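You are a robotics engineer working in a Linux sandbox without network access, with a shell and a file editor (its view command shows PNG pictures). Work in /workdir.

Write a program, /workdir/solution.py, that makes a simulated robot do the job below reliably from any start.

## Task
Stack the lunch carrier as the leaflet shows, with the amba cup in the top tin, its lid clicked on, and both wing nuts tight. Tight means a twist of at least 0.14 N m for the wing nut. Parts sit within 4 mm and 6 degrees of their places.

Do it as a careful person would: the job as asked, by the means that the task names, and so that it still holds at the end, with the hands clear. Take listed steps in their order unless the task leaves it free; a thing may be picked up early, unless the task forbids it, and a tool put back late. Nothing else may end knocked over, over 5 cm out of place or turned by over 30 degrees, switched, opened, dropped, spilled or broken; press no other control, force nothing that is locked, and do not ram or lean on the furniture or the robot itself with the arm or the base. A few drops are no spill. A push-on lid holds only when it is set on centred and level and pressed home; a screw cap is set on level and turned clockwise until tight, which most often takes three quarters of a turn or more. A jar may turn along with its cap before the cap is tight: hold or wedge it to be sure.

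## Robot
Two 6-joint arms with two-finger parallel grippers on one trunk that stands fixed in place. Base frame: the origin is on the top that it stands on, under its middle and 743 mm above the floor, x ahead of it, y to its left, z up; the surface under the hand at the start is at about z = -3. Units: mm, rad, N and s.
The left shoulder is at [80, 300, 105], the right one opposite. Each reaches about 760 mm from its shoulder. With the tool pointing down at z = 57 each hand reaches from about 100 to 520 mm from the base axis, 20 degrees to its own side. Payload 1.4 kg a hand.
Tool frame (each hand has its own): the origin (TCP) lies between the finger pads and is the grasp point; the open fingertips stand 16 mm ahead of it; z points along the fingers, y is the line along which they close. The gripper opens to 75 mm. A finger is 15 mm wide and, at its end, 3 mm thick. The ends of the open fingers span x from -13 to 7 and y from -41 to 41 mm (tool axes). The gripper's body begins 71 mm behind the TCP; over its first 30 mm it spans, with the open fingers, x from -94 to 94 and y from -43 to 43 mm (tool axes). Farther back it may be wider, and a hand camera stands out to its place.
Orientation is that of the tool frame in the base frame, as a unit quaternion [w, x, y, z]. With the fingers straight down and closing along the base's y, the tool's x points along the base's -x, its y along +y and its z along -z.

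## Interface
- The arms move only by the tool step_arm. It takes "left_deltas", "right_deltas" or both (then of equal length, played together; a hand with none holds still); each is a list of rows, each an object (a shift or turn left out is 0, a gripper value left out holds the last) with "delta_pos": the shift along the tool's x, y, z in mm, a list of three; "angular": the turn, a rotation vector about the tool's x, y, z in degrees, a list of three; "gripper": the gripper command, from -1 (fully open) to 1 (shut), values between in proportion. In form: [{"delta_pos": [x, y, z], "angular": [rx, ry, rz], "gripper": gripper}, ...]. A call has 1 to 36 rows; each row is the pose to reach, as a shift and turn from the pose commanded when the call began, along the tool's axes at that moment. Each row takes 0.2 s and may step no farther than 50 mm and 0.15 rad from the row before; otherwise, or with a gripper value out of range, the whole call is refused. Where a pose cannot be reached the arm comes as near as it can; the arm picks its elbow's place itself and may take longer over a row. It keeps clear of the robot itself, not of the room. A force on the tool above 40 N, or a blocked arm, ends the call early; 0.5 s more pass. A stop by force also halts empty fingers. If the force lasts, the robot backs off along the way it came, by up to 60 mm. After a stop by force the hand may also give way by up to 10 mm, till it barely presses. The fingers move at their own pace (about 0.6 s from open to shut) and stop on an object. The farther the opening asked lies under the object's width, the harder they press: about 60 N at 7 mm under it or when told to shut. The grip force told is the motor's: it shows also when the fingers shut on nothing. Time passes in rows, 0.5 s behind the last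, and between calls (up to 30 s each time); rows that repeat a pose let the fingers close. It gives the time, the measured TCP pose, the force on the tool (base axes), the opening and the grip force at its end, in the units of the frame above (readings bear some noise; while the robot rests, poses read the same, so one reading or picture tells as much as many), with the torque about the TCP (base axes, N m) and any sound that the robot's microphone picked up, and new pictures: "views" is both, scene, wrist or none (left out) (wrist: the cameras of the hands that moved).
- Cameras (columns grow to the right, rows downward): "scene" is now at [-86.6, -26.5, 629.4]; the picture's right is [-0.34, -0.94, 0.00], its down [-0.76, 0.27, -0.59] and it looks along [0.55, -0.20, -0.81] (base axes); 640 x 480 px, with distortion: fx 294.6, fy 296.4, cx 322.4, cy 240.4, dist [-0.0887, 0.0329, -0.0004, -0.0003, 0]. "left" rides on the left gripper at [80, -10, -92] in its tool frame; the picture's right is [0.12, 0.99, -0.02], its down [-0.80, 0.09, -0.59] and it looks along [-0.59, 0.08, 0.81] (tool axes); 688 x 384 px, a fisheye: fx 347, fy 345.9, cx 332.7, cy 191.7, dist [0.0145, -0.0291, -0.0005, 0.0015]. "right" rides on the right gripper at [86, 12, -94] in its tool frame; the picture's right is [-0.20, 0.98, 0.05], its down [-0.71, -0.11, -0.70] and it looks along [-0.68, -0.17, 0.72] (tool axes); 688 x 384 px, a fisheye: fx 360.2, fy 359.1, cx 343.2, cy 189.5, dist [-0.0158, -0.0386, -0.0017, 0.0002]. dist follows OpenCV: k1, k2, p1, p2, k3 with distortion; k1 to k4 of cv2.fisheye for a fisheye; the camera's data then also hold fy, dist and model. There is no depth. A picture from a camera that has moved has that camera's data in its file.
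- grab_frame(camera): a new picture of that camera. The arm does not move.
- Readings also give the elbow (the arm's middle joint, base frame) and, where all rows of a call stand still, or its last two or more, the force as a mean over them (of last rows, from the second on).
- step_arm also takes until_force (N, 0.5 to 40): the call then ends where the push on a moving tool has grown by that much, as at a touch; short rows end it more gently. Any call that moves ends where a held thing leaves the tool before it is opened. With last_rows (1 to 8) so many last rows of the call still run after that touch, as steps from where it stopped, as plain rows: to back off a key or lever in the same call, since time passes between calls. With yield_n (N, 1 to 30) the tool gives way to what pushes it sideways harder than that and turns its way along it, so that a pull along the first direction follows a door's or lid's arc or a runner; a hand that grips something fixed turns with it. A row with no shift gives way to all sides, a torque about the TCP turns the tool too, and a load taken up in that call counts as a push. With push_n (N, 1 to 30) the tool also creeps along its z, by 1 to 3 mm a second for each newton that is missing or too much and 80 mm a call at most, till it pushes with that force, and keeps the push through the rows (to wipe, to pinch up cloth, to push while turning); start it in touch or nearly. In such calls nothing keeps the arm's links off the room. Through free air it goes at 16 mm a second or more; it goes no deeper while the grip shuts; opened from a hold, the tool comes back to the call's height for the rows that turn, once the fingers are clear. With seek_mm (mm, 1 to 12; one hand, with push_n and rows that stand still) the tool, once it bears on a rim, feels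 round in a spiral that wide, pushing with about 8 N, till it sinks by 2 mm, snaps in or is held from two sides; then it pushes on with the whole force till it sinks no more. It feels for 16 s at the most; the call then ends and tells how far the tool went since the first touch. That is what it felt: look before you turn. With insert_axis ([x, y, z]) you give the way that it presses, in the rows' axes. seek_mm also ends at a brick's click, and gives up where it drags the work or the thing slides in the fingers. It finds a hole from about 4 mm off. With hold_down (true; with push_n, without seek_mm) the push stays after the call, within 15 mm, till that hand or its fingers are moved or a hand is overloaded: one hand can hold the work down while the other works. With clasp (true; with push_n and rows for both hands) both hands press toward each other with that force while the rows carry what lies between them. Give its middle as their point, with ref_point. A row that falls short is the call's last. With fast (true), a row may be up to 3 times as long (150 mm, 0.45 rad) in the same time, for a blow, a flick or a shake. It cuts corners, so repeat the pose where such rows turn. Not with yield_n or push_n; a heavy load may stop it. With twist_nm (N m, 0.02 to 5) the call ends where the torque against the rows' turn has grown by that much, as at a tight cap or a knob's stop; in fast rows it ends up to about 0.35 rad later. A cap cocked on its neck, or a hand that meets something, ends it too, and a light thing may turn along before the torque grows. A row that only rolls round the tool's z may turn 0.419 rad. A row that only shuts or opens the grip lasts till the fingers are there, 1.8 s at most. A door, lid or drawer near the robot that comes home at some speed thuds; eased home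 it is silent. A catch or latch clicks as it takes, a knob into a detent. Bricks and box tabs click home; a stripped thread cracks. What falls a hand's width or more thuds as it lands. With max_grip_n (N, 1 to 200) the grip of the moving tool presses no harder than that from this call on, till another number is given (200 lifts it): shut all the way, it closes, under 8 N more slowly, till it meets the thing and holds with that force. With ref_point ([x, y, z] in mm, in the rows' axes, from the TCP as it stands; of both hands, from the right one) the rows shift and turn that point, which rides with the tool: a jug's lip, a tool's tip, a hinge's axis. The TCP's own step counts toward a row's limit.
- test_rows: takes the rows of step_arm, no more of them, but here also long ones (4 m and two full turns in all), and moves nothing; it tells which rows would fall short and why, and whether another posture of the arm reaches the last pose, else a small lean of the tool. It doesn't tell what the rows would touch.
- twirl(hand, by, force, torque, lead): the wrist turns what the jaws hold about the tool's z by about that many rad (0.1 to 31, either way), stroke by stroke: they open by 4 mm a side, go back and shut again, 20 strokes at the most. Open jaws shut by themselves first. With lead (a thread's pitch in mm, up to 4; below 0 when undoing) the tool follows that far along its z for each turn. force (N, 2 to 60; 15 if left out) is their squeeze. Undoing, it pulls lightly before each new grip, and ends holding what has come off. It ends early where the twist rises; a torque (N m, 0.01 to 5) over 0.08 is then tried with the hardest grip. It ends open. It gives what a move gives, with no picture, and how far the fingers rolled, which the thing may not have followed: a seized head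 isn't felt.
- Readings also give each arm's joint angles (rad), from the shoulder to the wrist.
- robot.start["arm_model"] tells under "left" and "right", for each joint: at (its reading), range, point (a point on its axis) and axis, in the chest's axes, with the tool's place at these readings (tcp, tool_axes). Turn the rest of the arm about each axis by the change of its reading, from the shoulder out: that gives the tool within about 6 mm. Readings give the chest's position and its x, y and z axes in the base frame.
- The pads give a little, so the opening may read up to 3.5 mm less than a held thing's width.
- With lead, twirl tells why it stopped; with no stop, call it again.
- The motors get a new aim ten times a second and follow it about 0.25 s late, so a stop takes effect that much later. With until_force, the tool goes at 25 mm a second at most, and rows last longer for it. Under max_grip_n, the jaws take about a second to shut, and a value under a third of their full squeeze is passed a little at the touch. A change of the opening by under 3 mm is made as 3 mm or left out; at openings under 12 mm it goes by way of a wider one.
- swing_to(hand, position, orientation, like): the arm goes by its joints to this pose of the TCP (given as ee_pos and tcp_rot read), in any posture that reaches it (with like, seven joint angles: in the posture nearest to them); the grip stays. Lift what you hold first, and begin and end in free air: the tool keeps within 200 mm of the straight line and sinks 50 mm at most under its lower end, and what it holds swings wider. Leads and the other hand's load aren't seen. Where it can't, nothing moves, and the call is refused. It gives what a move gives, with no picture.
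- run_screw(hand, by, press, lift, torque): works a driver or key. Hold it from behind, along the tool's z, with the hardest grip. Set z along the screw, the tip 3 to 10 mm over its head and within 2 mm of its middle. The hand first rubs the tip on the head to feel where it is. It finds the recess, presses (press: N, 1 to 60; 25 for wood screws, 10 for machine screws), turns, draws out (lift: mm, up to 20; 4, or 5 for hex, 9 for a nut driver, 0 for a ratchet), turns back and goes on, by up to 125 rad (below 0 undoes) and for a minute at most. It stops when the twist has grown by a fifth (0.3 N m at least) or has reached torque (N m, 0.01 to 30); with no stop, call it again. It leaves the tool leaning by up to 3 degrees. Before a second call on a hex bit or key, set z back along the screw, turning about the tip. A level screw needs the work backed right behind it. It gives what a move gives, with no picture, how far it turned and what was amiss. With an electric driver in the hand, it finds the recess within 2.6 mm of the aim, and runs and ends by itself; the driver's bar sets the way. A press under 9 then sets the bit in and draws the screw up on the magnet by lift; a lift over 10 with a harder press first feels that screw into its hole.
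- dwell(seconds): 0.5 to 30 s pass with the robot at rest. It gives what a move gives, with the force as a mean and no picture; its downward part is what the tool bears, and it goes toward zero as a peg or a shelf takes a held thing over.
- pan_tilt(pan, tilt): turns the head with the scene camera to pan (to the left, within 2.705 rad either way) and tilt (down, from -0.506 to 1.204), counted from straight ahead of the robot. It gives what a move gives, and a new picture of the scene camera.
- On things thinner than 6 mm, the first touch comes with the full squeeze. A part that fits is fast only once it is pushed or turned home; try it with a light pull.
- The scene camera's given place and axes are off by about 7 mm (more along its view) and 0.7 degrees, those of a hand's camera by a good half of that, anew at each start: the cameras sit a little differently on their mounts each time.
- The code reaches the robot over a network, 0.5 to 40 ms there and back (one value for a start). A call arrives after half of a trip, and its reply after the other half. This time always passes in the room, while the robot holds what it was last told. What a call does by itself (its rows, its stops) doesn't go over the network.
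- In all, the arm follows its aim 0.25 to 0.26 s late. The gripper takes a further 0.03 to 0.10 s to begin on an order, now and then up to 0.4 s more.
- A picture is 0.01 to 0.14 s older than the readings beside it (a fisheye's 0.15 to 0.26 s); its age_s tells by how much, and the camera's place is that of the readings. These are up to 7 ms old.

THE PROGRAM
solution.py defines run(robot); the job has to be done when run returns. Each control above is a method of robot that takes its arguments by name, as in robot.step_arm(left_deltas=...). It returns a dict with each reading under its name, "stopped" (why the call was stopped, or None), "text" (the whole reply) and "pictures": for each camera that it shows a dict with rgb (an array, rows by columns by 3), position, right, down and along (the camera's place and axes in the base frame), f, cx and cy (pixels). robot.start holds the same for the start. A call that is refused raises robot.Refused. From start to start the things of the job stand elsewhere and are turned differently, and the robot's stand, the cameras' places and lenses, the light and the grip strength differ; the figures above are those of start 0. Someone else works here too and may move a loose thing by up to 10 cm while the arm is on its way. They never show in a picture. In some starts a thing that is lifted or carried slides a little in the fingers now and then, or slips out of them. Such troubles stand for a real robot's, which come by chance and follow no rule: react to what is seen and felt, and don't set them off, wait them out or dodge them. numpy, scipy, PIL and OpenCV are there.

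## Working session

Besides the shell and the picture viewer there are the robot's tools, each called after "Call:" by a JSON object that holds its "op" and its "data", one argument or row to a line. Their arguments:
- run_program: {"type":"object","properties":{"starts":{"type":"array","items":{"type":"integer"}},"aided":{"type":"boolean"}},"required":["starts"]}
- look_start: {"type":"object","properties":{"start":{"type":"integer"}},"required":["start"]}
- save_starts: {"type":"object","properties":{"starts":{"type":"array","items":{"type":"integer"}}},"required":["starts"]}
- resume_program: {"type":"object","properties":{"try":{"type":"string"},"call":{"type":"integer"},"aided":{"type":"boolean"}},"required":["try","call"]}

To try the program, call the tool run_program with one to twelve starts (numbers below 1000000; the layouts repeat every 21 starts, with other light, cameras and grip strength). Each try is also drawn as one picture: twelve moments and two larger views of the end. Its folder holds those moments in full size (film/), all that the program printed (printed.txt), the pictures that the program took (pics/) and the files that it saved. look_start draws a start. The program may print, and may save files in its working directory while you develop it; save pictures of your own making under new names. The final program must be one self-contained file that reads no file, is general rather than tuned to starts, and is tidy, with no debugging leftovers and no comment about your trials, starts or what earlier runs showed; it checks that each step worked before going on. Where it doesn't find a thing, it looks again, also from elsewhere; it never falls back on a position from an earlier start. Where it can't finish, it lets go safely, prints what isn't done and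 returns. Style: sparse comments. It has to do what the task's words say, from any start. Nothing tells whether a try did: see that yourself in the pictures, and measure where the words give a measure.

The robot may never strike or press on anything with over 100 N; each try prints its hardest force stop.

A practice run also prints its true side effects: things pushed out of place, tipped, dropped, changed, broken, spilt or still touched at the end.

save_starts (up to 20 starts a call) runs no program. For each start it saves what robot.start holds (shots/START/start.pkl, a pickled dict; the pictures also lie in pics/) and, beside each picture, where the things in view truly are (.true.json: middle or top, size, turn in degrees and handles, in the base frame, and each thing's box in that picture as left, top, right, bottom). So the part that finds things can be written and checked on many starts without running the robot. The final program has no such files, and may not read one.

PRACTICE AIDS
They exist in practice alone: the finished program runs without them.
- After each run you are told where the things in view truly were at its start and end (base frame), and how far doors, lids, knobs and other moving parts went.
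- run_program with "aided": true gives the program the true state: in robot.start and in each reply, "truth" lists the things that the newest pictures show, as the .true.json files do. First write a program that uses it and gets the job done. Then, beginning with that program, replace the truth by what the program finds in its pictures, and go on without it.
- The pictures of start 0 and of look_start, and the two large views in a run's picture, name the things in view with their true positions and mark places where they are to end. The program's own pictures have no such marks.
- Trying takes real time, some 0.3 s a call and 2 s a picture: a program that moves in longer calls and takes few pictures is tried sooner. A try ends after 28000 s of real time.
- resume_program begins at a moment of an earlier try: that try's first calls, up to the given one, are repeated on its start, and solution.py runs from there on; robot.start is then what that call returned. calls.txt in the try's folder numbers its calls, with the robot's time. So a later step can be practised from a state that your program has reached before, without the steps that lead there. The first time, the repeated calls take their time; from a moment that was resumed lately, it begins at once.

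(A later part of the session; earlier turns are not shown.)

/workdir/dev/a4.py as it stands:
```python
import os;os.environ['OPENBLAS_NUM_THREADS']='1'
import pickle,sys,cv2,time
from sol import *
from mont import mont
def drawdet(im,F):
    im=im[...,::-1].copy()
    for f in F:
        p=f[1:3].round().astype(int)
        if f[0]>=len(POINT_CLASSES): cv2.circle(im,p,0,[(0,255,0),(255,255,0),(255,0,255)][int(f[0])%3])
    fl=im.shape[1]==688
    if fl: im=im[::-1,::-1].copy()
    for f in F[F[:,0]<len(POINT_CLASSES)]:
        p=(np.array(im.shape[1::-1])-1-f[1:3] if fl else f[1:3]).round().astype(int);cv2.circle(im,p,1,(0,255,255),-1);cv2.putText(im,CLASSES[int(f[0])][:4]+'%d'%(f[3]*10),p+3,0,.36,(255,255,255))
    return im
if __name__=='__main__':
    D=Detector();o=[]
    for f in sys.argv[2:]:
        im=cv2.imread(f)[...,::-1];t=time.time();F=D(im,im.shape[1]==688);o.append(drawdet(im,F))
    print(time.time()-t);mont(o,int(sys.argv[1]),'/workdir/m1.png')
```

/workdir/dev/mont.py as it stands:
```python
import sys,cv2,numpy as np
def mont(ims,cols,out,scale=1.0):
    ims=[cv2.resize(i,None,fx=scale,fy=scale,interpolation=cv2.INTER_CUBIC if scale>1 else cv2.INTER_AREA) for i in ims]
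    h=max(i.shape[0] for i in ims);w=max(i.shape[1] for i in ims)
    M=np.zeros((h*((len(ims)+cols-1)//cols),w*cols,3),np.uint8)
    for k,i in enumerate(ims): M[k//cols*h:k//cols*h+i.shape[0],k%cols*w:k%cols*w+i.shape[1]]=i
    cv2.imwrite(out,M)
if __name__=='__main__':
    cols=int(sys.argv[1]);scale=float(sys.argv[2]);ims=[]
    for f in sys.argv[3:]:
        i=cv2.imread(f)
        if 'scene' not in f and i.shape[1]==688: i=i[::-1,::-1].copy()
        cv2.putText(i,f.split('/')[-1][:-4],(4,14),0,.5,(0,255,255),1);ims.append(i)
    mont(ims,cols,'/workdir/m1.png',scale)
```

```bash
cd /workdir/dev; F="second nut" python3 view.py 031.82 4 mdzc 781 782 837 838 885 886 945 946; cp ../m1.png ../m2.png;  F="cream" python3 view.py 031.77 2 mdz 404 405 484 485
```

```text
(no output)
```

View /workdir/m2.png

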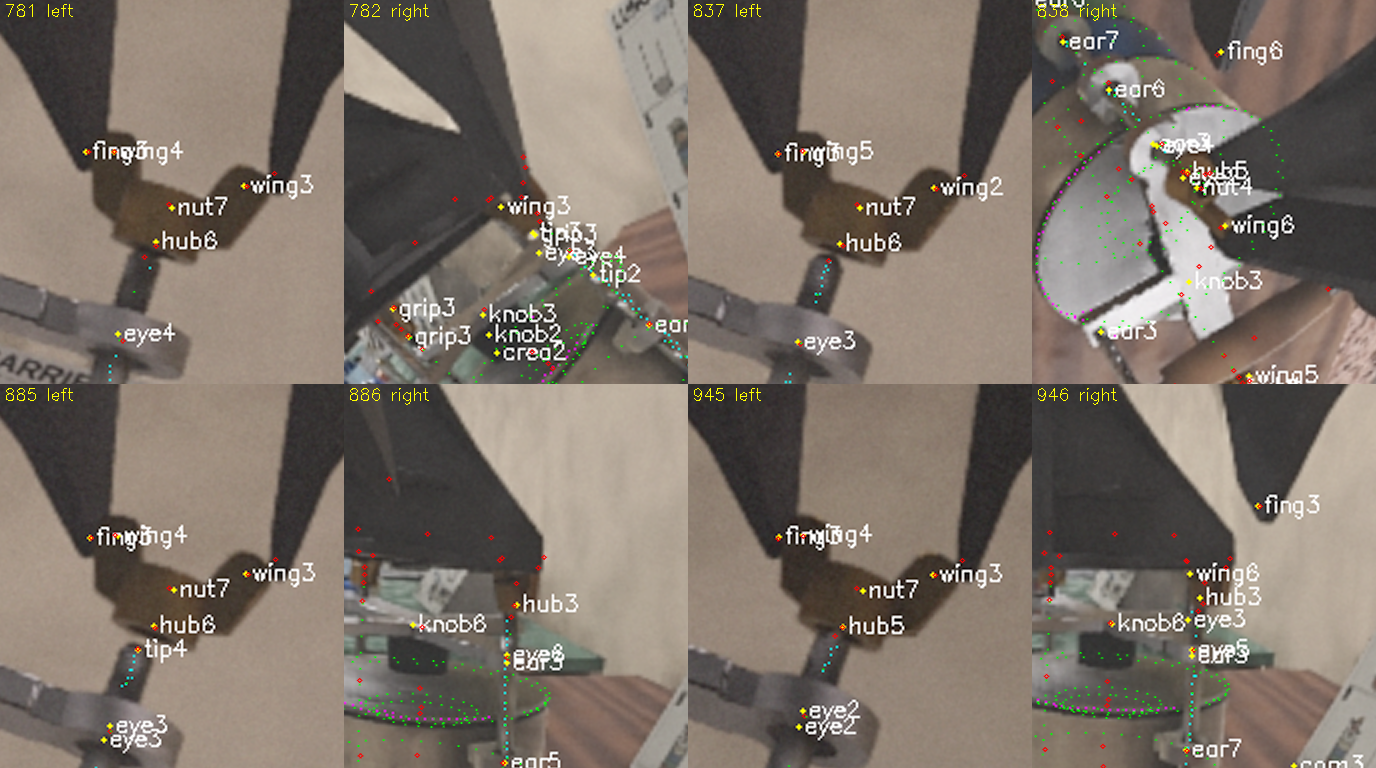

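View /workdir/m1.png

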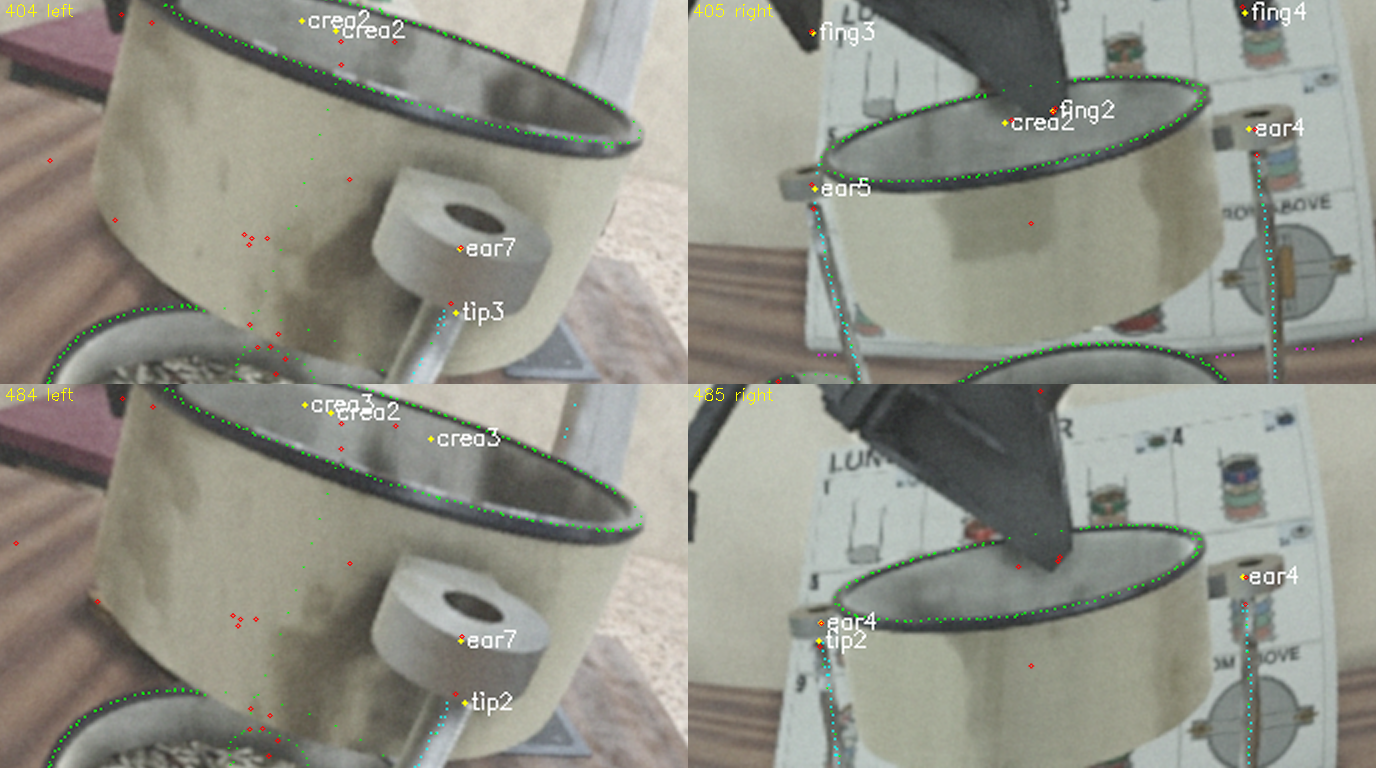

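```bash
cd /workdir; tail -n 3 train_e.log; tail -n 3 /tmp/data/label31.log; ls /tmp/data; wc -l src/*; ps aux | grep -c '[p]ython'; du -sh /workdir /tmp/data
```

```text
0.03 step 849 heat 0.602 curve 0.336 pt 2.06 cv 0.89
0.04 step 1342 heat 0.587 curve 0.328 pt 2.03 cv 0.89
0.05 step 2163 heat 0.590 curve 0.324 pt 2.05 cv 0.88
031.66 512 kept 302 bad 20
COLLECT
LIMIT
QUICK
ckpt
det
fake
held
label30.log
label31.log
labelh.log
logs
mem.log
noway_0_89.pkl
noway_14_65.pkl
noway_17_498.pkl
noway_17_87.pkl
noway_3_128.pkl
noway_5_130.pkl
noway_8_133.pkl
noway_8_193.pkl
phases.pkl
probe.pkl
real
src_ctx5
syn
   12 src/0_head.py
  178 src/1_kin.py
  120 src/2_vision.py
   69 src/3_parts.py
  323 src/4_world.py
  223 src/5_plan.py
  181 src/6_rig.py
   52 src/7_grips.py
  298 src/8_handling.py
  429 src/9_job.py
 1885 total
5
409M	/workdir
25G	/tmp/data
```

```bash
cd /workdir; cat src/8_handling.py
```

```text
# Finding, taking and setting down

class Handler:
    def __init__(self, robot):
        self.rig = Rig(robot)
        self.world, self.space = self.rig.world, self.rig.space
        self.failed = []

    def sweep(self, pans=(-1.15, -0.4, 0.4, 1.15), tilt=0.95):
        """Look over the table with the head; tells how well each part was seen at best."""
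        views = [self.rig.gaze(pan, tilt) for pan in pans]
        self.space.find_board()
        self.space.widen()
        return {name: max(view[name] for view in views) for name in PARTS}

    def survey(self):
        """Look over the table with the arms in three places, as they hide much of it; then seek what is missing."""
        rig = self.rig
        self.sweep()
        for hand in SIDE:
            rig.anchor(hand)
            rig.look(hand)
        for place in (lifted, parked):
            for hand in SIDE:
                with suppress(Trouble):
                    rig.travel(hand, place(hand))
                rig.look(hand)
            self.sweep()
        for name in PARTS:
            if name not in self.world.parent:
                with suppress(Trouble):
                    self.search(name)

    def inspect(self, point, distance, elevation=(0.9, 1.45)):
        hand = nearer_hand(point)
        self.rig.park(OTHER[hand])
        self.rig.go_and_see(hand, point, distance, elevation)
        return self.rig.look(hand)

    def search(self, name):
        """Find a loose part anew: with the head, else with the hands from where it was last seen outward."""
        world = self.world
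        last = world.pose(name)[:2, 3] if name in world.parent else np.array([300.0, 0.0])
        self.rig.park_both()
        world.forget(name)
        seen = self.sweep(np.linspace(-1.3, 1.3, 5) + self.space.rng.uniform(-0.2, 0.2))[name]
        if seen > 1.5 and name not in SMALL:
            return
        spots = np.mgrid[130:600:190, -700:701:200].reshape(2, -1).T
        spots = [last, *spots[np.argsort(norm(spots - last))]]
        for _ in range(40):
            if not spots:
                break
            guess = world.pose(name)[:2, 3] if name in world.parent else None
            with suppress(Trouble):
                if guess is None:
                    self.inspect(np.r_[spots.pop(0), world.table], 280)
                elif self.inspect(np.r_[guess, world.table], 200)[name] > 1.2:
                    return
            if guess is not None:
                world.forget(name)
        raise Trouble("the %s is nowhere to be seen" % name)

    def opening(self, name):
        return GRIPS[name].width * self.world.scale + GRIPS[name].spare

    def holds(self, name, hand):
        width = GRIPS[name].width * self.world.scale
        return (10 if name in NUTS else max(width - 6, 0.7)) < self.world.gap[hand] < width + 4

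    def grip_scores(self, name, hand, place, rise=12, seated=False):
        """How good each grip is with the part at this place and up to so much higher; below zero where it will not do."""
        tools = place @ GRIPS[name].tools(self.world.scale, seated)
        away = ik(OTHER[hand], parked(OTHER[hand]))
        lifts = np.linspace(0, rise, int(rise / 50) + 2)
        room = np.min([joint_room(self.world.joints(hand, raised(lift) @ tools)) for lift in lifts], 0)
        score = np.where(room > 0.07, BEST_GRIP + 30 * np.minimum(room - 0.3, 0) - GRIPS[name].cost[:, None], -1e3)
        for lift in (*lifts, rise + 35):
            ok = score > 0
            clear = self.space.fits(hand, raised(lift) @ tools[ok], 0.03, gap=self.opening(name), moved={name: place}, other=away)
            score[ok] += np.clip(clear - 8, -12, 0) / (3 if lift else 1.5) - 1e3 * (clear < 0) * (lift <= rise)
        return score

    def rise(self, name):
        """How far the part has to rise to come free."""
        return 12 + (self.world.parent[name] != "table" and (SEATS[name].entry - SEATS[name].z) * self.world.scale + 8)

    def misgivings(self, tools):
        """How many grips like these have failed."""
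        return sum((norm(tools[..., :3, 3] - bad[:3, 3]) < 25) & ((tools * bad)[..., :3, :3].sum((-1, -2)) > 2.85)
                   for bad in self.failed)

    def take_scores(self, name, hand):
        place = self.world.pose(name)
        tools = place @ GRIPS[name].tools(self.world.scale)
        return self.grip_scores(name, hand, place, self.rise(name)) - 3 * self.misgivings(tools)

    def at_hand(self, name, least=0):
        return any(self.take_scores(name, hand).max() > least for hand in SIDE)

    def close_in(self, hand, target, cameras):
        rig, world = self.rig, self.world
        if norm((target() - world.pose(hand))[:3, 3]) > 35:
            raise Trouble("things lie otherwise than expected")
        rig.slide(hand, target(), 5, learn=True)
        for _ in range(4):
            rig.look(*cameras)
            step = step_between(world.pose(hand) @ raised(12), target() @ raised(12))
            if norm(step[:3]) < 1.8:
                break
            rig.nudge(hand, step, apply(world.pose(hand), 12 * UP), spread(1, 0.03))

    def approach(self, name, hand, tool):
        """From where to come to a grip: along the fingers, which keeps the part in view, or else more from above."""
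        ways = np.linspace(-tool[:3, 2], UP, 4)
        ways = np.vstack([ways, ways[1] + ring(0.5, 0, 9)[1:]])
        path = pose(np.multiply.outer((15, 30, 45), ways)) @ tool
        clear = np.minimum(self.space.fits(hand, path, 0.03, gap=self.opening(name)).min(0), 8)
        return ways[(clear - 3 * norm(ways - ways[0])).argmax()]

    def pick(self, name, hand, grip):
        rig, world = self.rig, self.world
        planned, rise, loose = world.pose(name) @ grip, self.rise(name), world.parent[name] == "table"

        def target():
            tools = world.pose(name) @ GRIPS[name].turns @ grip
            return tools[norm(step_between(planned, tools)[:, 3:]).argmin()]

        rig.park(OTHER[hand])
        self.failed.append(planned)
        if not rig.reaches(hand, planned):
            self.failed += [planned] * 3
            raise NoWay("the arm would meet the robot")
        way = self.approach(name, hand, planned)
        rig.travel(hand, pose(45 * way) @ planned, self.opening(name))
        world.doubt(name, on_table(4, 0.05))
        for height in (22, 10, 0):
            if name == "frame":
                rig.face(target()[:3, 3])
            seen, change = rig.look(hand)[name], step_between(planned, target())
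            if seen < 0.6 and height == 22:
                raise (Lost if loose else Trouble)("the %s is not to be seen" % name)
            if norm(change[:3]) > 25 or norm(change[3:]) > 0.35:
                raise Trouble("the %s lies otherwise than expected" % name)
            if height:
                rig.slide(hand, pose(height * way) @ target())
        self.close_in(hand, target, (hand,))
        rig.jaws(hand, 0, max_grip_n=GRIPS[name].force)
        if not self.holds(name, hand):
            rig.jaws(hand, self.opening(name))
            world.doubt(name, on_table(8, 0.3))
            raise Trouble("the fingers missed the %s" % name)
        world.attach(name, hand, spread(3, 0.06))
        rig.look(hand)
        self.failed.pop()
        rig.withdraw(hand, UP, max(rise, 40))
        world.doubt(name, spread(1, 0.03))
        rig.look(hand)
        self.check_hold(name, hand)

    def check_hold(self, name, hand):
        if not self.holds(name, hand):
            raise Trouble("the %s slipped" % name)

    def best_turn(self, name, hand, place, turns, lifts):
        """The turn of the held part at which the arm has most room at this place."""
        tools = place @ turns @ self.world.relative(hand, name)
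        room = np.min([joint_room(self.world.joints(hand, raised(lift) @ tools)) for lift in lifts], 0)
        away = ik(OTHER[hand], parked(OTHER[hand]))
        low, high = (self.space.fits(hand, raised(lift) @ tools, 0.03, gap=self.opening(name), cargo=False, other=away)
                     for lift in (0, lifts[-1]))
        score = np.minimum(low, 12) + np.minimum(high, 30) / 3 + 40 * np.minimum(room, 0.3) - 1e3 * (room < 0.03)
        if score.max() < -3:
            raise Trouble("no room to set the %s down" % name)
        return turns[score.argmax()]

    def bring(self, name, hand, place, **options):
        return self.rig.slide(hand, place @ self.world.relative(hand, name), **options)

    def release(self, name, hand, parent):
        rig, world = self.rig, self.world
        world.attach(name, parent, spread(2, 0.03))
        rig.follow(hand, world.q[hand][None])
        rig.jaws(hand, self.opening(name) - 4)

    def set_down(self, name, hand, place):
        rig, world = self.rig, self.world
        place = place @ self.best_turn(name, hand, place, GRIPS[name].turns, (0, 25))
        rig.travel(hand, raised(25) @ place @ world.relative(hand, name))
        for height in (10, -2):
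            world.doubt(name, spread(1.5, 0.04))
            rig.look(hand)
            self.bring(name, hand, raised(height) @ place, mm=max(height, 4))
        self.release(name, hand, "table")
        world.settle(name, 4, 0.1)
        rig.withdraw(hand, -world.pose(hand)[:3, 2] if name == "frame" else UP)
        rig.look(hand)

    def free_places(self, name, centre, count):
        """Resting poses with room round them, at random but mostly near the centre."""
        world, space, part = self.world, self.space, PARTS[name]
        spots = centre + space.rng.normal(size=(5000, 2)) * np.linspace(4, 17, 5000)[:, None] ** 2
        bases = np.min([norm(spots - arm_base(hand)[:2]) for hand in SIDE], 0)
        spots = spots[((spots > (140, space.bench[0])) & (spots < (520, space.bench[1]))).all(-1) & (bases > 200)]
        yaws = space.rng.uniform(-np.pi, np.pi, len(spots))
        places = pose(np.c_[spots, np.full(len(spots), world.table)], rot(2, yaws)) @ part.rest
        outline = apply(places, part.shell * world.scale) * (1, 1, 0) + (world.table + 8) * UP
        return places[space.distance(outline, (name,), table=False).min(-1) > 30][:count]

    def shift(self, name, places, worth):
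        """Carry the part to the best of the places that a hand can bring it to."""
        take = {hand: self.take_scores(name, hand) for hand in SIDE}
        best = 0.0, None
        for i in np.argsort(worth)[::-1]:
            if worth[i] + 2 * BEST_GRIP < best[0]:
                break
            for hand in (hand for hand in SIDE if take[hand].max() > 0):
                scores = take[hand] + self.grip_scores(name, hand, places[i]).max(-1)[:, None] + worth[i]
                if scores.max() > best[0]:
                    best = scores.max(), (hand, np.unravel_index(scores.argmax(), scores.shape), places[i])
        if not best[1]:
            raise Lost("there is no way to move the %s" % name)
        hand, grip, place = best[1]
        self.pick(name, hand, GRIPS[name].tools(self.world.scale)[grip])
        self.set_down(name, hand, place)

    def drag(self, name):
        """Draw a low part that no grip reaches into the open, with shut fingertips on or behind it."""
        rig, world = self.rig, self.world
        behind, height = (18, 4) if name in NUTS else (-12, 9)
        hand, ways = nearer_hand(world.pose(name)[:3, 3]), ring(1.0, 0, 17)[1:, None]

        def spot():
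            return apply(world.pose(name), 8 * UP) * (1, 1, 0) + (world.table + height) * UP

        axes = aim(bearing(spot() - arm_base(hand)), np.arange(0.2, 1.15, 0.04)[:, None], np.array([0, 1.5, -1.5]))
        tips = pose(-behind * ways, axes.reshape(-1, 3, 3)) @ raised(-16)
        clear = np.min([self.space.fits(hand, pose(spot() + step) @ tips, 0.06, gap=0, skip=(name,))
                        for step in (25 * UP, 0 * UP, 45 * ways, 90 * ways)], 0)
        gain = [self.grip_scores(name, hand, pose(90 * way[0]) @ world.pose(name)).max() for way in ways]
        score = np.where(clear > 0, np.minimum(clear, 6) + np.c_[gain], -1)
        if score.max() < 0:
            raise Lost("the %s is out of reach" % name)
        way, tip = np.unravel_index(score.argmax(), score.shape)

        def target(above):
            return pose(spot() + above * UP) @ tips[way, tip]

        rig.park(OTHER[hand])
        rig.jaws(hand, 0, max_grip_n=20)
        rig.travel(hand, target(25))
        world.doubt(name, on_table(4, 0.05))
        if rig.look(hand)[name] < 0.6:
            raise Lost("the %s is not to be seen" % name)
        self.close_in(hand, partial(target, 12), (hand,))
        start = target(-7)
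        rig.slide(hand, start, 4)
        rig.slide(hand, pose(90 * ways[way, 0]) @ start, 6, start=start)
        world.lay(name, world.pose(name)[:3, 3] + 85 * ways[way, 0], bearing(world.pose(name)[:3, 0]), 25, 1)
        rig.withdraw(hand, UP)
        self.inspect(spot(), 200)

    def stage(self, name, later):
        """Move the part to where a hand can take it in a way that suits its seat."""
        if name in SMALL and not self.at_hand(name):
            return self.drag(name)
        here = self.world.pose(name)[:2, 3]
        places = self.free_places(name, (300, here[1] / 2), 2000)
        places = places[norm(places[:, :2, 3] - SWEET_SPOT) > 190][:80]
        worth = [max((self.grip_scores(name, hand, place).max(-1) + later[hand]).max() for hand in SIDE)
                 for place in places]
        spots = places[:, :2, 3]
        self.shift(name, places, np.maximum(worth, 15 - norm(spots - (300, 0)) / 40) - norm(spots - here) / 150)

    def take(self, name, later):
        """Pick the part up, given each hand's scores at the seat for the ways of holding it. Tells the hand."""
        fair = max(scores.max() for scores in later.values()) - 5 - len(self.failed)
        later = {hand: np.where(scores > fair, scores, -1e3) for hand, scores in later.items()}
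        for _ in range(6):
            scores = np.array([self.take_scores(name, hand) + later[hand][:, None] for hand in SIDE])
            if scores.max() > 0:
                side, way, spin = np.unravel_index(scores.argmax(), scores.shape)
                hand = list(SIDE)[side]
                self.pick(name, hand, GRIPS[name].tools(self.world.scale)[way, spin])
                return hand
            self.stage(name, later)
        raise Trouble("no grip suits the %s" % name)

    def put_aside(self, name, hand):
        """Set a held part on the table, as near as there is room."""
        world = self.world
        places = self.free_places(name, world.pose(name)[:2, 3], 300)
        tools = places @ world.relative(hand, name)
        fits = [self.space.fits(hand, raised(lift) @ tools, gap=self.opening(name), cargo=False) for lift in (2, 25)]
        if np.min(fits, 0).max() < 0:
            raise Trouble("no room to put the %s aside" % name)
        self.set_down(name, hand, places[np.argmax(np.min(fits, 0) >= 0)])
```

```bash
cd /workdir; cat src/9_job.py
```

```text
# The job

def awkwardness(site):
    """Under 4 where both hands can build the carrier and turn its nuts."""
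    off = (site[..., :2, 3] - SWEET_SPOT) / (35, 50)
    return (off ** 2).sum(-1) + (wrap(bearing(site[..., :3, 0]) - np.pi / 2, np.pi) / 0.3) ** 2


class Job(Handler):
    TIGHT = 0.25
    STROKE_GAP = 44

    def __init__(self, robot):
        super().__init__(robot)
        self.twists, self.steadying = {name: [] for name in NUTS}, None

    def upright(self, name):
        place = self.world.pose(name)
        return pose(place[:3, 3], rot(2, bearing(place[:3, 0])))

    def seat(self, name):
        return pose(np.array([SEATS[name].x, 0, SEATS[name].z]) * self.world.scale)

    def goal(self, name, above=0.0):
        return raised(above) @ self.upright(SEATS[name].base) @ self.seat(name)

    def entry(self, name):
        return (SEATS[name].entry - SEATS[name].z) * self.world.scale

    def hover(self, name):
        return self.entry(name) + (50 if name in ("cup", "lid") else 20)

    def seat_scores(self, name):
        return {hand: self.grip_scores(name, hand, self.goal(name), self.hover(name), True).max(-1) for hand in SIDE}

    def crowding(self, site):
        """What lies on this site, or so near that no hand could take it from beside the growing stack."""
        world, names = self.world, []
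        with world.supposing():
            world.lay("frame", site[:3, 3], bearing(site[:3, 0]), 1, 0.01)
            for name in ("block", *SEATS):
                if name in world.parent:
                    gap = world.gap_between(name, "frame")
                    if gap < 10 or gap < 150 and name in SEATS and not self.at_hand(name, 18):
                        names.append(name)
                if name in SEATS:
                    world.put(name, SEATS[name].base, self.seat(name), spread(1, 0.01))
        return names

    def place_frame(self):
        """Have the frame stand between the arms, a rod toward each; make room there if need be."""
        world = self.world
        x, y, yaw = np.mgrid[270:381:22, -80:81:20, 1.12:2.1:0.225].reshape(3, -1)
        for _ in range(8):
            sites = pose(np.c_[x, y, np.full(len(x), world.table)], rot(2, yaw))
            gaps = {name: PARTS["frame"].distance(apply(inv(sites) @ world.pose(name), PARTS[name].shell * world.scale)).min(-1)
                    for name in world.parent if name != "frame"}
            loose = [name for name in SEATS if name in gaps and self.at_hand(name, 18)]
            costs = awkwardness(sites) + sum(np.interp(gap, (19, 20, 80), (10, 1.5, 0)) * (1 if name in loose else 20)
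                                             for name, gap in gaps.items())
            here, best = self.upright("frame"), costs.argmin()
            stays = awkwardness(here) < 4 and "block" not in self.crowding(here)
            in_the_way = self.crowding(here) if stays else [name for name in gaps if gaps[name][best] < 20]
            in_the_way = [name for name in in_the_way if name in loose]
            if in_the_way:
                self.fetch_away(in_the_way[0])
            elif stays:
                return
            else:
                sites, costs = (table[np.min(list(gaps.values()), 0) >= 20] for table in (sites, costs))
                stops = self.free_places("frame", (SWEET_SPOT + here[:2, 3]) / 2, 150)
                self.shift("frame", np.vstack([sites, stops]), np.r_[200 - 2 * costs, 100 - awkwardness(stops)])
        raise Trouble("the frame finds no place")

    def fetch_away(self, name):
        self.persist(name, partial(self.stage, name, dict.fromkeys(SIDE, 0)))

    def guides(self, name):
        """The points of a part that have to meet the frame's."""
        if name in TINS + ("handle",):
            z = EAR_Z - EAR_HALF if name in TINS else 0
            return np.array([(ROD_X, 0, z), (-ROD_X, 0, z)]) * self.world.scale
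        return np.zeros((1, 3))

    def offsets(self, name, place):
        guides = self.guides(name)
        return min((apply(self.world.pose(name), guides) - apply(place, ends) for ends in (guides, guides[::-1])),
                   key=np.linalg.norm)

    def sits(self, name):
        off = self.offsets(name, self.goal(name))
        return norm(off[:, :2]).max() < 4 and abs(off[:, 2].mean()) < 3.5 and self.world.pose(name)[2, 2] > np.cos(0.1)

    def watch(self, hand, points, tools, elevation, eyes=()):
        """Bring the other hand's camera to bear on the points while this hand passes through the tool poses."""
        helper, world = OTHER[hand], self.world
        postures = world.joints(hand, tools)
        postures = np.vstack([postures[joint_room(postures) > -0.1], world.q[hand]])
        sights = points.mean(0) - np.array([tools[0] @ world.mount[hand], *eyes])[:, :3, 3]
        with suppress(NoWay):
            self.rig.go_and_see(helper, points, 150, elevation, sights, postures)

    def study(self, name, hand, target):
        """Look at the held part over its guides from two sides with the other hand, and leave that hand watching."""
        rig, world, entry = self.rig, self.world, self.entry(name)
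        low, high, eyes = (0.15, 0.55), (0.8, 1.2), []
        world.doubt("frame", on_table(3, 0.03))
        world.doubt(name, spread(2, 0.04))
        for elevation in [high] if name in ("cup", "cap") else [low] * 4 if name in NUTS else [high, low]:
            tools = np.array([target(z) for z in (entry + 4, self.hover(name), entry / 2, 0)]) @ world.relative(hand, name)
            self.watch(hand, apply(target(entry + 12), self.guides(name)), tools, elevation, eyes)
            if rig.look(OTHER[hand])[name] > 0.8 and eyes:
                break
            if name in NUTS:
                eyes.append(world.camera(OTHER[hand]))
        rig.look(hand)
        self.check_hold(name, hand)

    def align(self, name, hand, target):
        """Look and nudge until the held part's guides stand over their places; target gives the part's pose."""
        rig, world = self.rig, self.world
        centre = pose(self.guides(name).mean(0))
        tolerance = spread((0.5, 0.5, 1.5), (0.03, 0.03, 0.008 if len(self.guides(name)) > 1 else 0.2))
        for within in (*np.arange(0.8, 1.4, 0.05), 2, 3, 4):
            world.doubt(name, spread(0.15, 0.003))
            rig.look(hand, OTHER[hand])
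            self.check_hold(name, hand)
            off = self.offsets(name, target())
            if norm(off[:, :2]).max() < within and np.abs(off[:, 2]).max() < within + 1.5:
                return
            rig.nudge(hand, step_between(world.pose(name) @ centre, target() @ centre),
                      (world.pose(name) @ centre)[:3, 3], tolerance)
        raise Trouble("the %s does not come over its place" % name)

    def present(self, name, hand):
        """Hold the part just over its guides, in view of both hands. Gives its pose at any height over the seat."""
        rig, world = self.rig, self.world
        entry, start = self.entry(name), self.hover(name)
        spin = self.best_turn(name, hand, self.goal(name), GRIPS[name].seat_turns, (0, entry / 2, start))

        def target(above):
            return self.goal(name, above) @ spin

        for _ in range(3):
            rig.travel(hand, target(start) @ world.relative(hand, name))
            world.doubt("frame", on_table(3, 0.03))
            world.doubt(name, spread(2, 0.04))
            rig.look("scene", hand)
            self.check_hold(name, hand)
            if norm(self.offsets(name, target(start))).max() < 25:
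                break
        self.study(name, hand, target)
        self.bring(name, hand, target(entry + 8), mm=6, learn=True)
        return target

    def entered(self, name, hand, target):
        self.world.doubt("frame", spread((0.5, 0.5, 0.1), 0.004))
        self.world.doubt(name, spread(0.5, 0.02))
        self.rig.look(hand, OTHER[hand])
        off = self.offsets(name, target(self.entry(name)))
        return off[:, 2].max() < -min(2.5, self.entry(name) / 2) and norm(off[:, :2]).max() < 4

    def feel_round(self, name, hand, place):
        """Circle and twist a little while bearing lightly on the guides."""
        time = np.arange(33)
        size = np.interp(time, (0, 4, 28, 32), (0.5, 1.5, 2.8, 0))
        twist = 0.015 * (len(self.guides(name)) - 1) * size * np.sin(0.8 * time)
        places = pose(rot(2, 0.52 * time)[..., 0] * size[:, None]) @ place @ spun(twist)
        self.rig.follow(hand, self.world.joints(hand, places @ self.world.relative(hand, name)))

    def engage(self, name, hand, target):
        """Try once to start the held part on its guides; tells whether it went on."""
        entry = self.entry(name)
        inside = max(entry - 7, -2)
        self.align(name, hand, partial(target, entry + 4))
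        self.bring(name, hand, target(inside), mm=3)
        if not self.entered(name, hand, target):
            self.feel_round(name, hand, target(inside))
        if name in NUTS and self.entered(name, hand, target):
            self.study(name, hand, target)
        return self.entered(name, hand, target)

    def insert(self, name, hand):
        rig, world = self.rig, self.world
        target, entry = self.present(name, hand), self.entry(name)
        for attempt in range(7):
            if self.engage(name, hand, target):
                break
            self.bring(name, hand, target(entry + 8), mm=5)
            if attempt % 2:
                self.study(name, hand, target)
        else:
            raise Trouble("the %s does not go on" % name)
        for height in [*np.arange(entry - 25, 8, -25), 4, -2]:
            if height < entry - 9:
                self.bring(name, hand, target(height), mm=6)
                world.doubt("frame", spread((1, 1, 0.1), (0.005, 0.005, 0.02)))
                world.doubt(name, spread(0.5, 0.02))
                rig.look(hand, OTHER[hand])
        self.release(name, hand, SEATS[name].base)
        world.settle("frame", 2, 0.02)
        if name in NUTS:
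            world.thread(name)
        rig.withdraw(hand, UP)
        rig.look(hand, OTHER[hand])
        if rig.heard("thud"):
            raise Trouble("the %s fell" % name)

    def stack(self, name):
        world = self.world
        if world.parent[name] != SEATS[name].base or not self.sits(name):
            if name == "cap":
                self.clear_cap()
            hand = self.take(name, self.seat_scores(name))
            self.rig.face(self.goal(name)[:3, 3])
            self.rig.sounds = ""
            self.insert(name, hand)
        if not self.sits(name):
            raise Trouble("the %s does not sit in its place" % name)

    def clear_cap(self):
        for nut in NUTS:
            if self.world.parent.get(nut) == "table" and self.world.on_cap(apply(self.world.pose(nut), 8 * UP)):
                self.fetch_away(nut)

    def press_cap(self):
        """Press the middle of the cap with the fingertips, harder and harder until it snaps on."""
        rig, world = self.rig, self.world
        headings, leans = np.arange(24) * np.pi / 12, np.arange(0, 0.8, 0.08)[:, None]
        tips = pose(9.4 * world.scale * UP, aim(headings, leans)) @ pose((-4, 0, -16))
        place = world.pose("cap")[:3, 3]
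        hand = min(SIDE, key=lambda hand: norm(world.pose(hand)[:3, 3] - place))
        clear = np.min([self.space.fits(hand, pose(place + lift * UP) @ tips, 0.15, gap=14, skip=("cap", "cup"))
                        for lift in (0, 25)], 0)
        tip = tips[np.unravel_index((np.minimum(clear, 10) - 20 * leans).argmax(), clear.shape)]

        def target(above):
            return pose(world.pose("cap")[:3, 3] + above * UP) @ tip

        rig.jaws(hand, 14)
        rig.travel(hand, target(25), margin=8)
        rig.look(hand, OTHER[hand])
        self.close_in(hand, partial(target, 5), (hand, OTHER[hand]))
        rig.slide(hand, target(-2), 3)
        for force in (8, 14, 20, 26, 32):
            snapped = rig.heard("snap", "click")
            rig.push(hand, -force * UP)
            if snapped:
                break
        rig.follow(hand, world.q[hand][None])
        rig.withdraw(hand, UP)
        world.doubt("cap", spread(2, 0.05))
        rig.look(hand, OTHER[hand])

    def close_cup(self):
        self.stack("cap")
        self.press_cap()
        if not self.rig.heard("snap", "click"):
            raise Trouble("the cap has not clicked on")

    def strokes(self, name, hand):
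        """Grips on a nut by lean and by heading in steps of five degrees, and how far each can be turned."""
        headings, leans = -np.arange(72) * np.pi / 36, np.arange(0.4, 0.9, 0.08)[:, None]
        grips = pose(13 * self.world.scale * UP, aim(headings, leans)) @ raised(-9)
        tools = self.upright(name) @ grips
        clear = self.space.fits(hand, tools, 0.07, gap=self.STROKE_GAP, skip=(name,)) > 1
        clear &= joint_room(self.world.joints(hand, raised(16) @ tools)) > 0.02
        return grips, np.cumprod([np.roll(clear, -i, 1) for i in range(25)], 0)[1:].sum(0) * np.pi / 36

    def steady(self, name):
        """Hold the carrier by an ear across from the nut, so that it cannot turn along. Tells the free hand."""
        rig, world = self.rig, self.world
        rig.park_both()
        hand = nearer_hand((world.pose("frame") - world.pose(name))[:3, 3])
        grips = spun(np.pi * (SEATS[name].x < 0)) @ EAR_GRIP.tools(world.scale)[:, 0]
        gap = EAR_GRIP.width + EAR_GRIP.spare
        clear = np.min([self.space.fits(hand, self.upright("frame") @ grips @ raised(-back), gap=gap) for back in (0, 45)], 0)
        grip = grips[(np.minimum(clear, 3) - EAR_GRIP.cost - self.space.rng.random(len(grips))).argmax()]

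        def target(back):
            return self.upright("frame") @ grip @ raised(-back)

        rig.travel(hand, target(45), gap)
        self.watch(hand, target(-10)[None, :3, 3], np.array([target(0)]), (0.3, 0.9))
        for back in (22, 10):
            world.doubt("frame", on_table(2, 0.03))
            rig.look(*SIDE)
            rig.slide(hand, target(back))
        self.close_in(hand, partial(target, 0), SIDE)
        self.steadying = hand
        if not 2 < rig.jaws(hand, 0, max_grip_n=EAR_GRIP.force) < EAR_GRIP.width + 5:
            raise Trouble("the fingers missed the carrier's ear")
        world.doubt("frame", on_table(2, 0.03))
        rig.look(*SIDE)
        rig.go_and_see(OTHER[hand], apply(world.pose(name), 10 * UP), 160, (0.4, 0.8))
        world.doubt(name, spread((0, 0, 1), (0, 0, 0.3)))
        rig.look(OTHER[hand])
        return OTHER[hand]

    def let_go(self):
        hand, self.steadying = self.steadying, None
        if hand:
            self.rig.jaws(hand, EAR_GRIP.width + EAR_GRIP.spare)
            self.rig.withdraw(hand, -self.world.pose(hand)[:3, 2])
            self.world.settle("frame", 3, 0.04)

    def wind(self, name, hand, axis, angle):
        """Turn the gripped nut clockwise, in steps that shorten as the twist grows. Tells whether it came tight."""
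        rig, world, twists = self.rig, self.world, self.twists[name]
        start, done, high = inv(axis) @ world.pose(hand), 0.0, 0
        while done < angle - 0.02 or high:
            limit = self.TIGHT + np.clip(np.median([0.09, *twists]), 0.06, 0.14)
            step = np.clip((limit - max([0, *twists[-2:]])) / 0.6, 0.06, 0.45)
            step = min(step, max(angle - done, 0.04))
            tools = axis @ spun(-np.linspace(done, done + step, int(step / 0.1) + 2)[1:]) @ start
            twists.append(rig.follow(hand, world.joints(hand, tools), rest=3)[hand + "_moment"][2])
            done, high = done + step, (high + 1) * (twists[-1] > limit)
            if high == 2:
                return True
        return False

    def stroke(self, name, hand):
        """Grip the nut across its wings or its hub and turn it on. Tells whether it came tight."""
        rig, world = self.rig, self.world
        grips, sweeps = (table[:, ::18] for table in self.strokes(name, hand))
        best = np.unravel_index((sweeps - 0.02 * np.arange(len(sweeps))[:, None]).argmax(), sweeps.shape)
        if sweeps[best] < 0.15:
            raise Trouble("no room to turn the %s" % name)
        start = raised(16) @ self.upright(name) @ grips[best]
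        rig.travel(hand, start, self.STROKE_GAP, margin=5 if norm((start - world.pose(hand))[:3, 3]) < 25 else 15)
        rig.look(hand)
        self.close_in(hand, lambda: self.upright(name) @ grips[best], (hand,))
        axis = self.upright(name)
        try:
            if rig.jaws(hand, 0, max_grip_n=200) < 7:
                world.doubt(name, spread((0, 0, 1), (0, 0, 0.5)))
                raise Trouble("the fingers missed the %s" % name)
            world.attach(name, hand, spread(1.5, 0.1))
            return self.wind(name, hand, axis, sweeps[best])
        finally:
            world.thread(name)
            rig.follow(hand, world.q[hand][None])
            rig.jaws(hand, self.STROKE_GAP)
            rig.withdraw(hand, UP, 16)
            world.doubt("frame", spread((2, 2, 0.3), (0.008, 0.008, 0.03)))
            rig.look(*SIDE)

    def tighten(self, name):
        """Run the nut down until two fresh grips in a row find it tight, on the handle."""
        if self.world.parent[name] != "frame":
            self.twists[name] = []
            self.stack(name)
        hand, tight = self.steady(name), 0
        for _ in range(45):
            tight = (tight + 1) * self.stroke(name, hand)
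            if tight >= 2 and self.world.relative(name, "handle")[2, 3] < 7.5 + tight / 2:
                return self.let_go()
        raise Trouble("the %s does not come tight" % name)

    def recover(self):
        """After trouble: find out what became of a held part, and clear the hands."""
        rig, world = self.rig, self.world
        self.let_go()
        for hand in SIDE:
            name = world.held(hand)
            off = norm((world.pose(name) - self.goal(name))[:2, 3]) if name in SEATS else np.inf
            if name and self.holds(name, hand):
                if off < 40:
                    rig.withdraw(hand, UP, (self.goal(name, self.entry(name) + 20) - world.pose(name))[2, 3])
                rig.park(OTHER[hand])
                self.put_aside(name, hand)
            elif name:
                if off < 8:
                    world.put(name, SEATS[name].base, self.seat(name), spread(3, (0.05, 0.05, 0.5)))
                else:
                    world.settle(name, 30, 0.5)
                rig.jaws(hand, self.opening(name) - 4)
                rig.withdraw(hand, -world.pose(hand)[:3, 2] if name == "frame" else UP)
        rig.park_both()
        self.sweep()

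    def locate(self, name, trouble):
        """Make sure where the part is, before a step and after trouble with it."""
        world = self.world
        if name in world.parent and world.parent[name] != "table":
            if not trouble or self.twists.get(name):
                return
            world.doubt(name, spread(2, 0.05))
            if any(self.inspect(self.goal(name, 15)[:3, 3], far, (0.6, 1.1))[name] > 0.8 for far in (160, 220)):
                return
        elif name in world.parent and not isinstance(trouble, Lost):
            self.rig.face(world.pose(name)[:3, 3])
            return
        self.search(name)

    def persist(self, name, action):
        """Do a step, starting it over from a fresh look where it goes wrong."""
        trouble, self.failed = None, []
        for _ in range(8):
            try:
                if trouble:
                    self.recover()
                self.locate(name, trouble)
                return action()
            except Trouble as error:
                trouble = error
        raise trouble

    def steps(self):
        yield "standing the frame within reach", "frame", self.place_frame
        for name in SEATS:
            yield "fitting the " + name, name, self.close_cup if name == "cap" else partial(self.stack, name)
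            if name in NUTS:
                yield "tightening the " + name, name, partial(self.tighten, name)


def run(robot):
    job = Job(robot)
    steps = list(job.steps())
    try:
        job.survey()
        while steps:
            job.persist(*steps[0][1:])
            steps.pop(0)
    except Trouble as trouble:
        print("Stopped: %s. Not done: %s." % (trouble, ", ".join(step[0] for step in steps)))
    with suppress(Trouble):
        job.recover()
```

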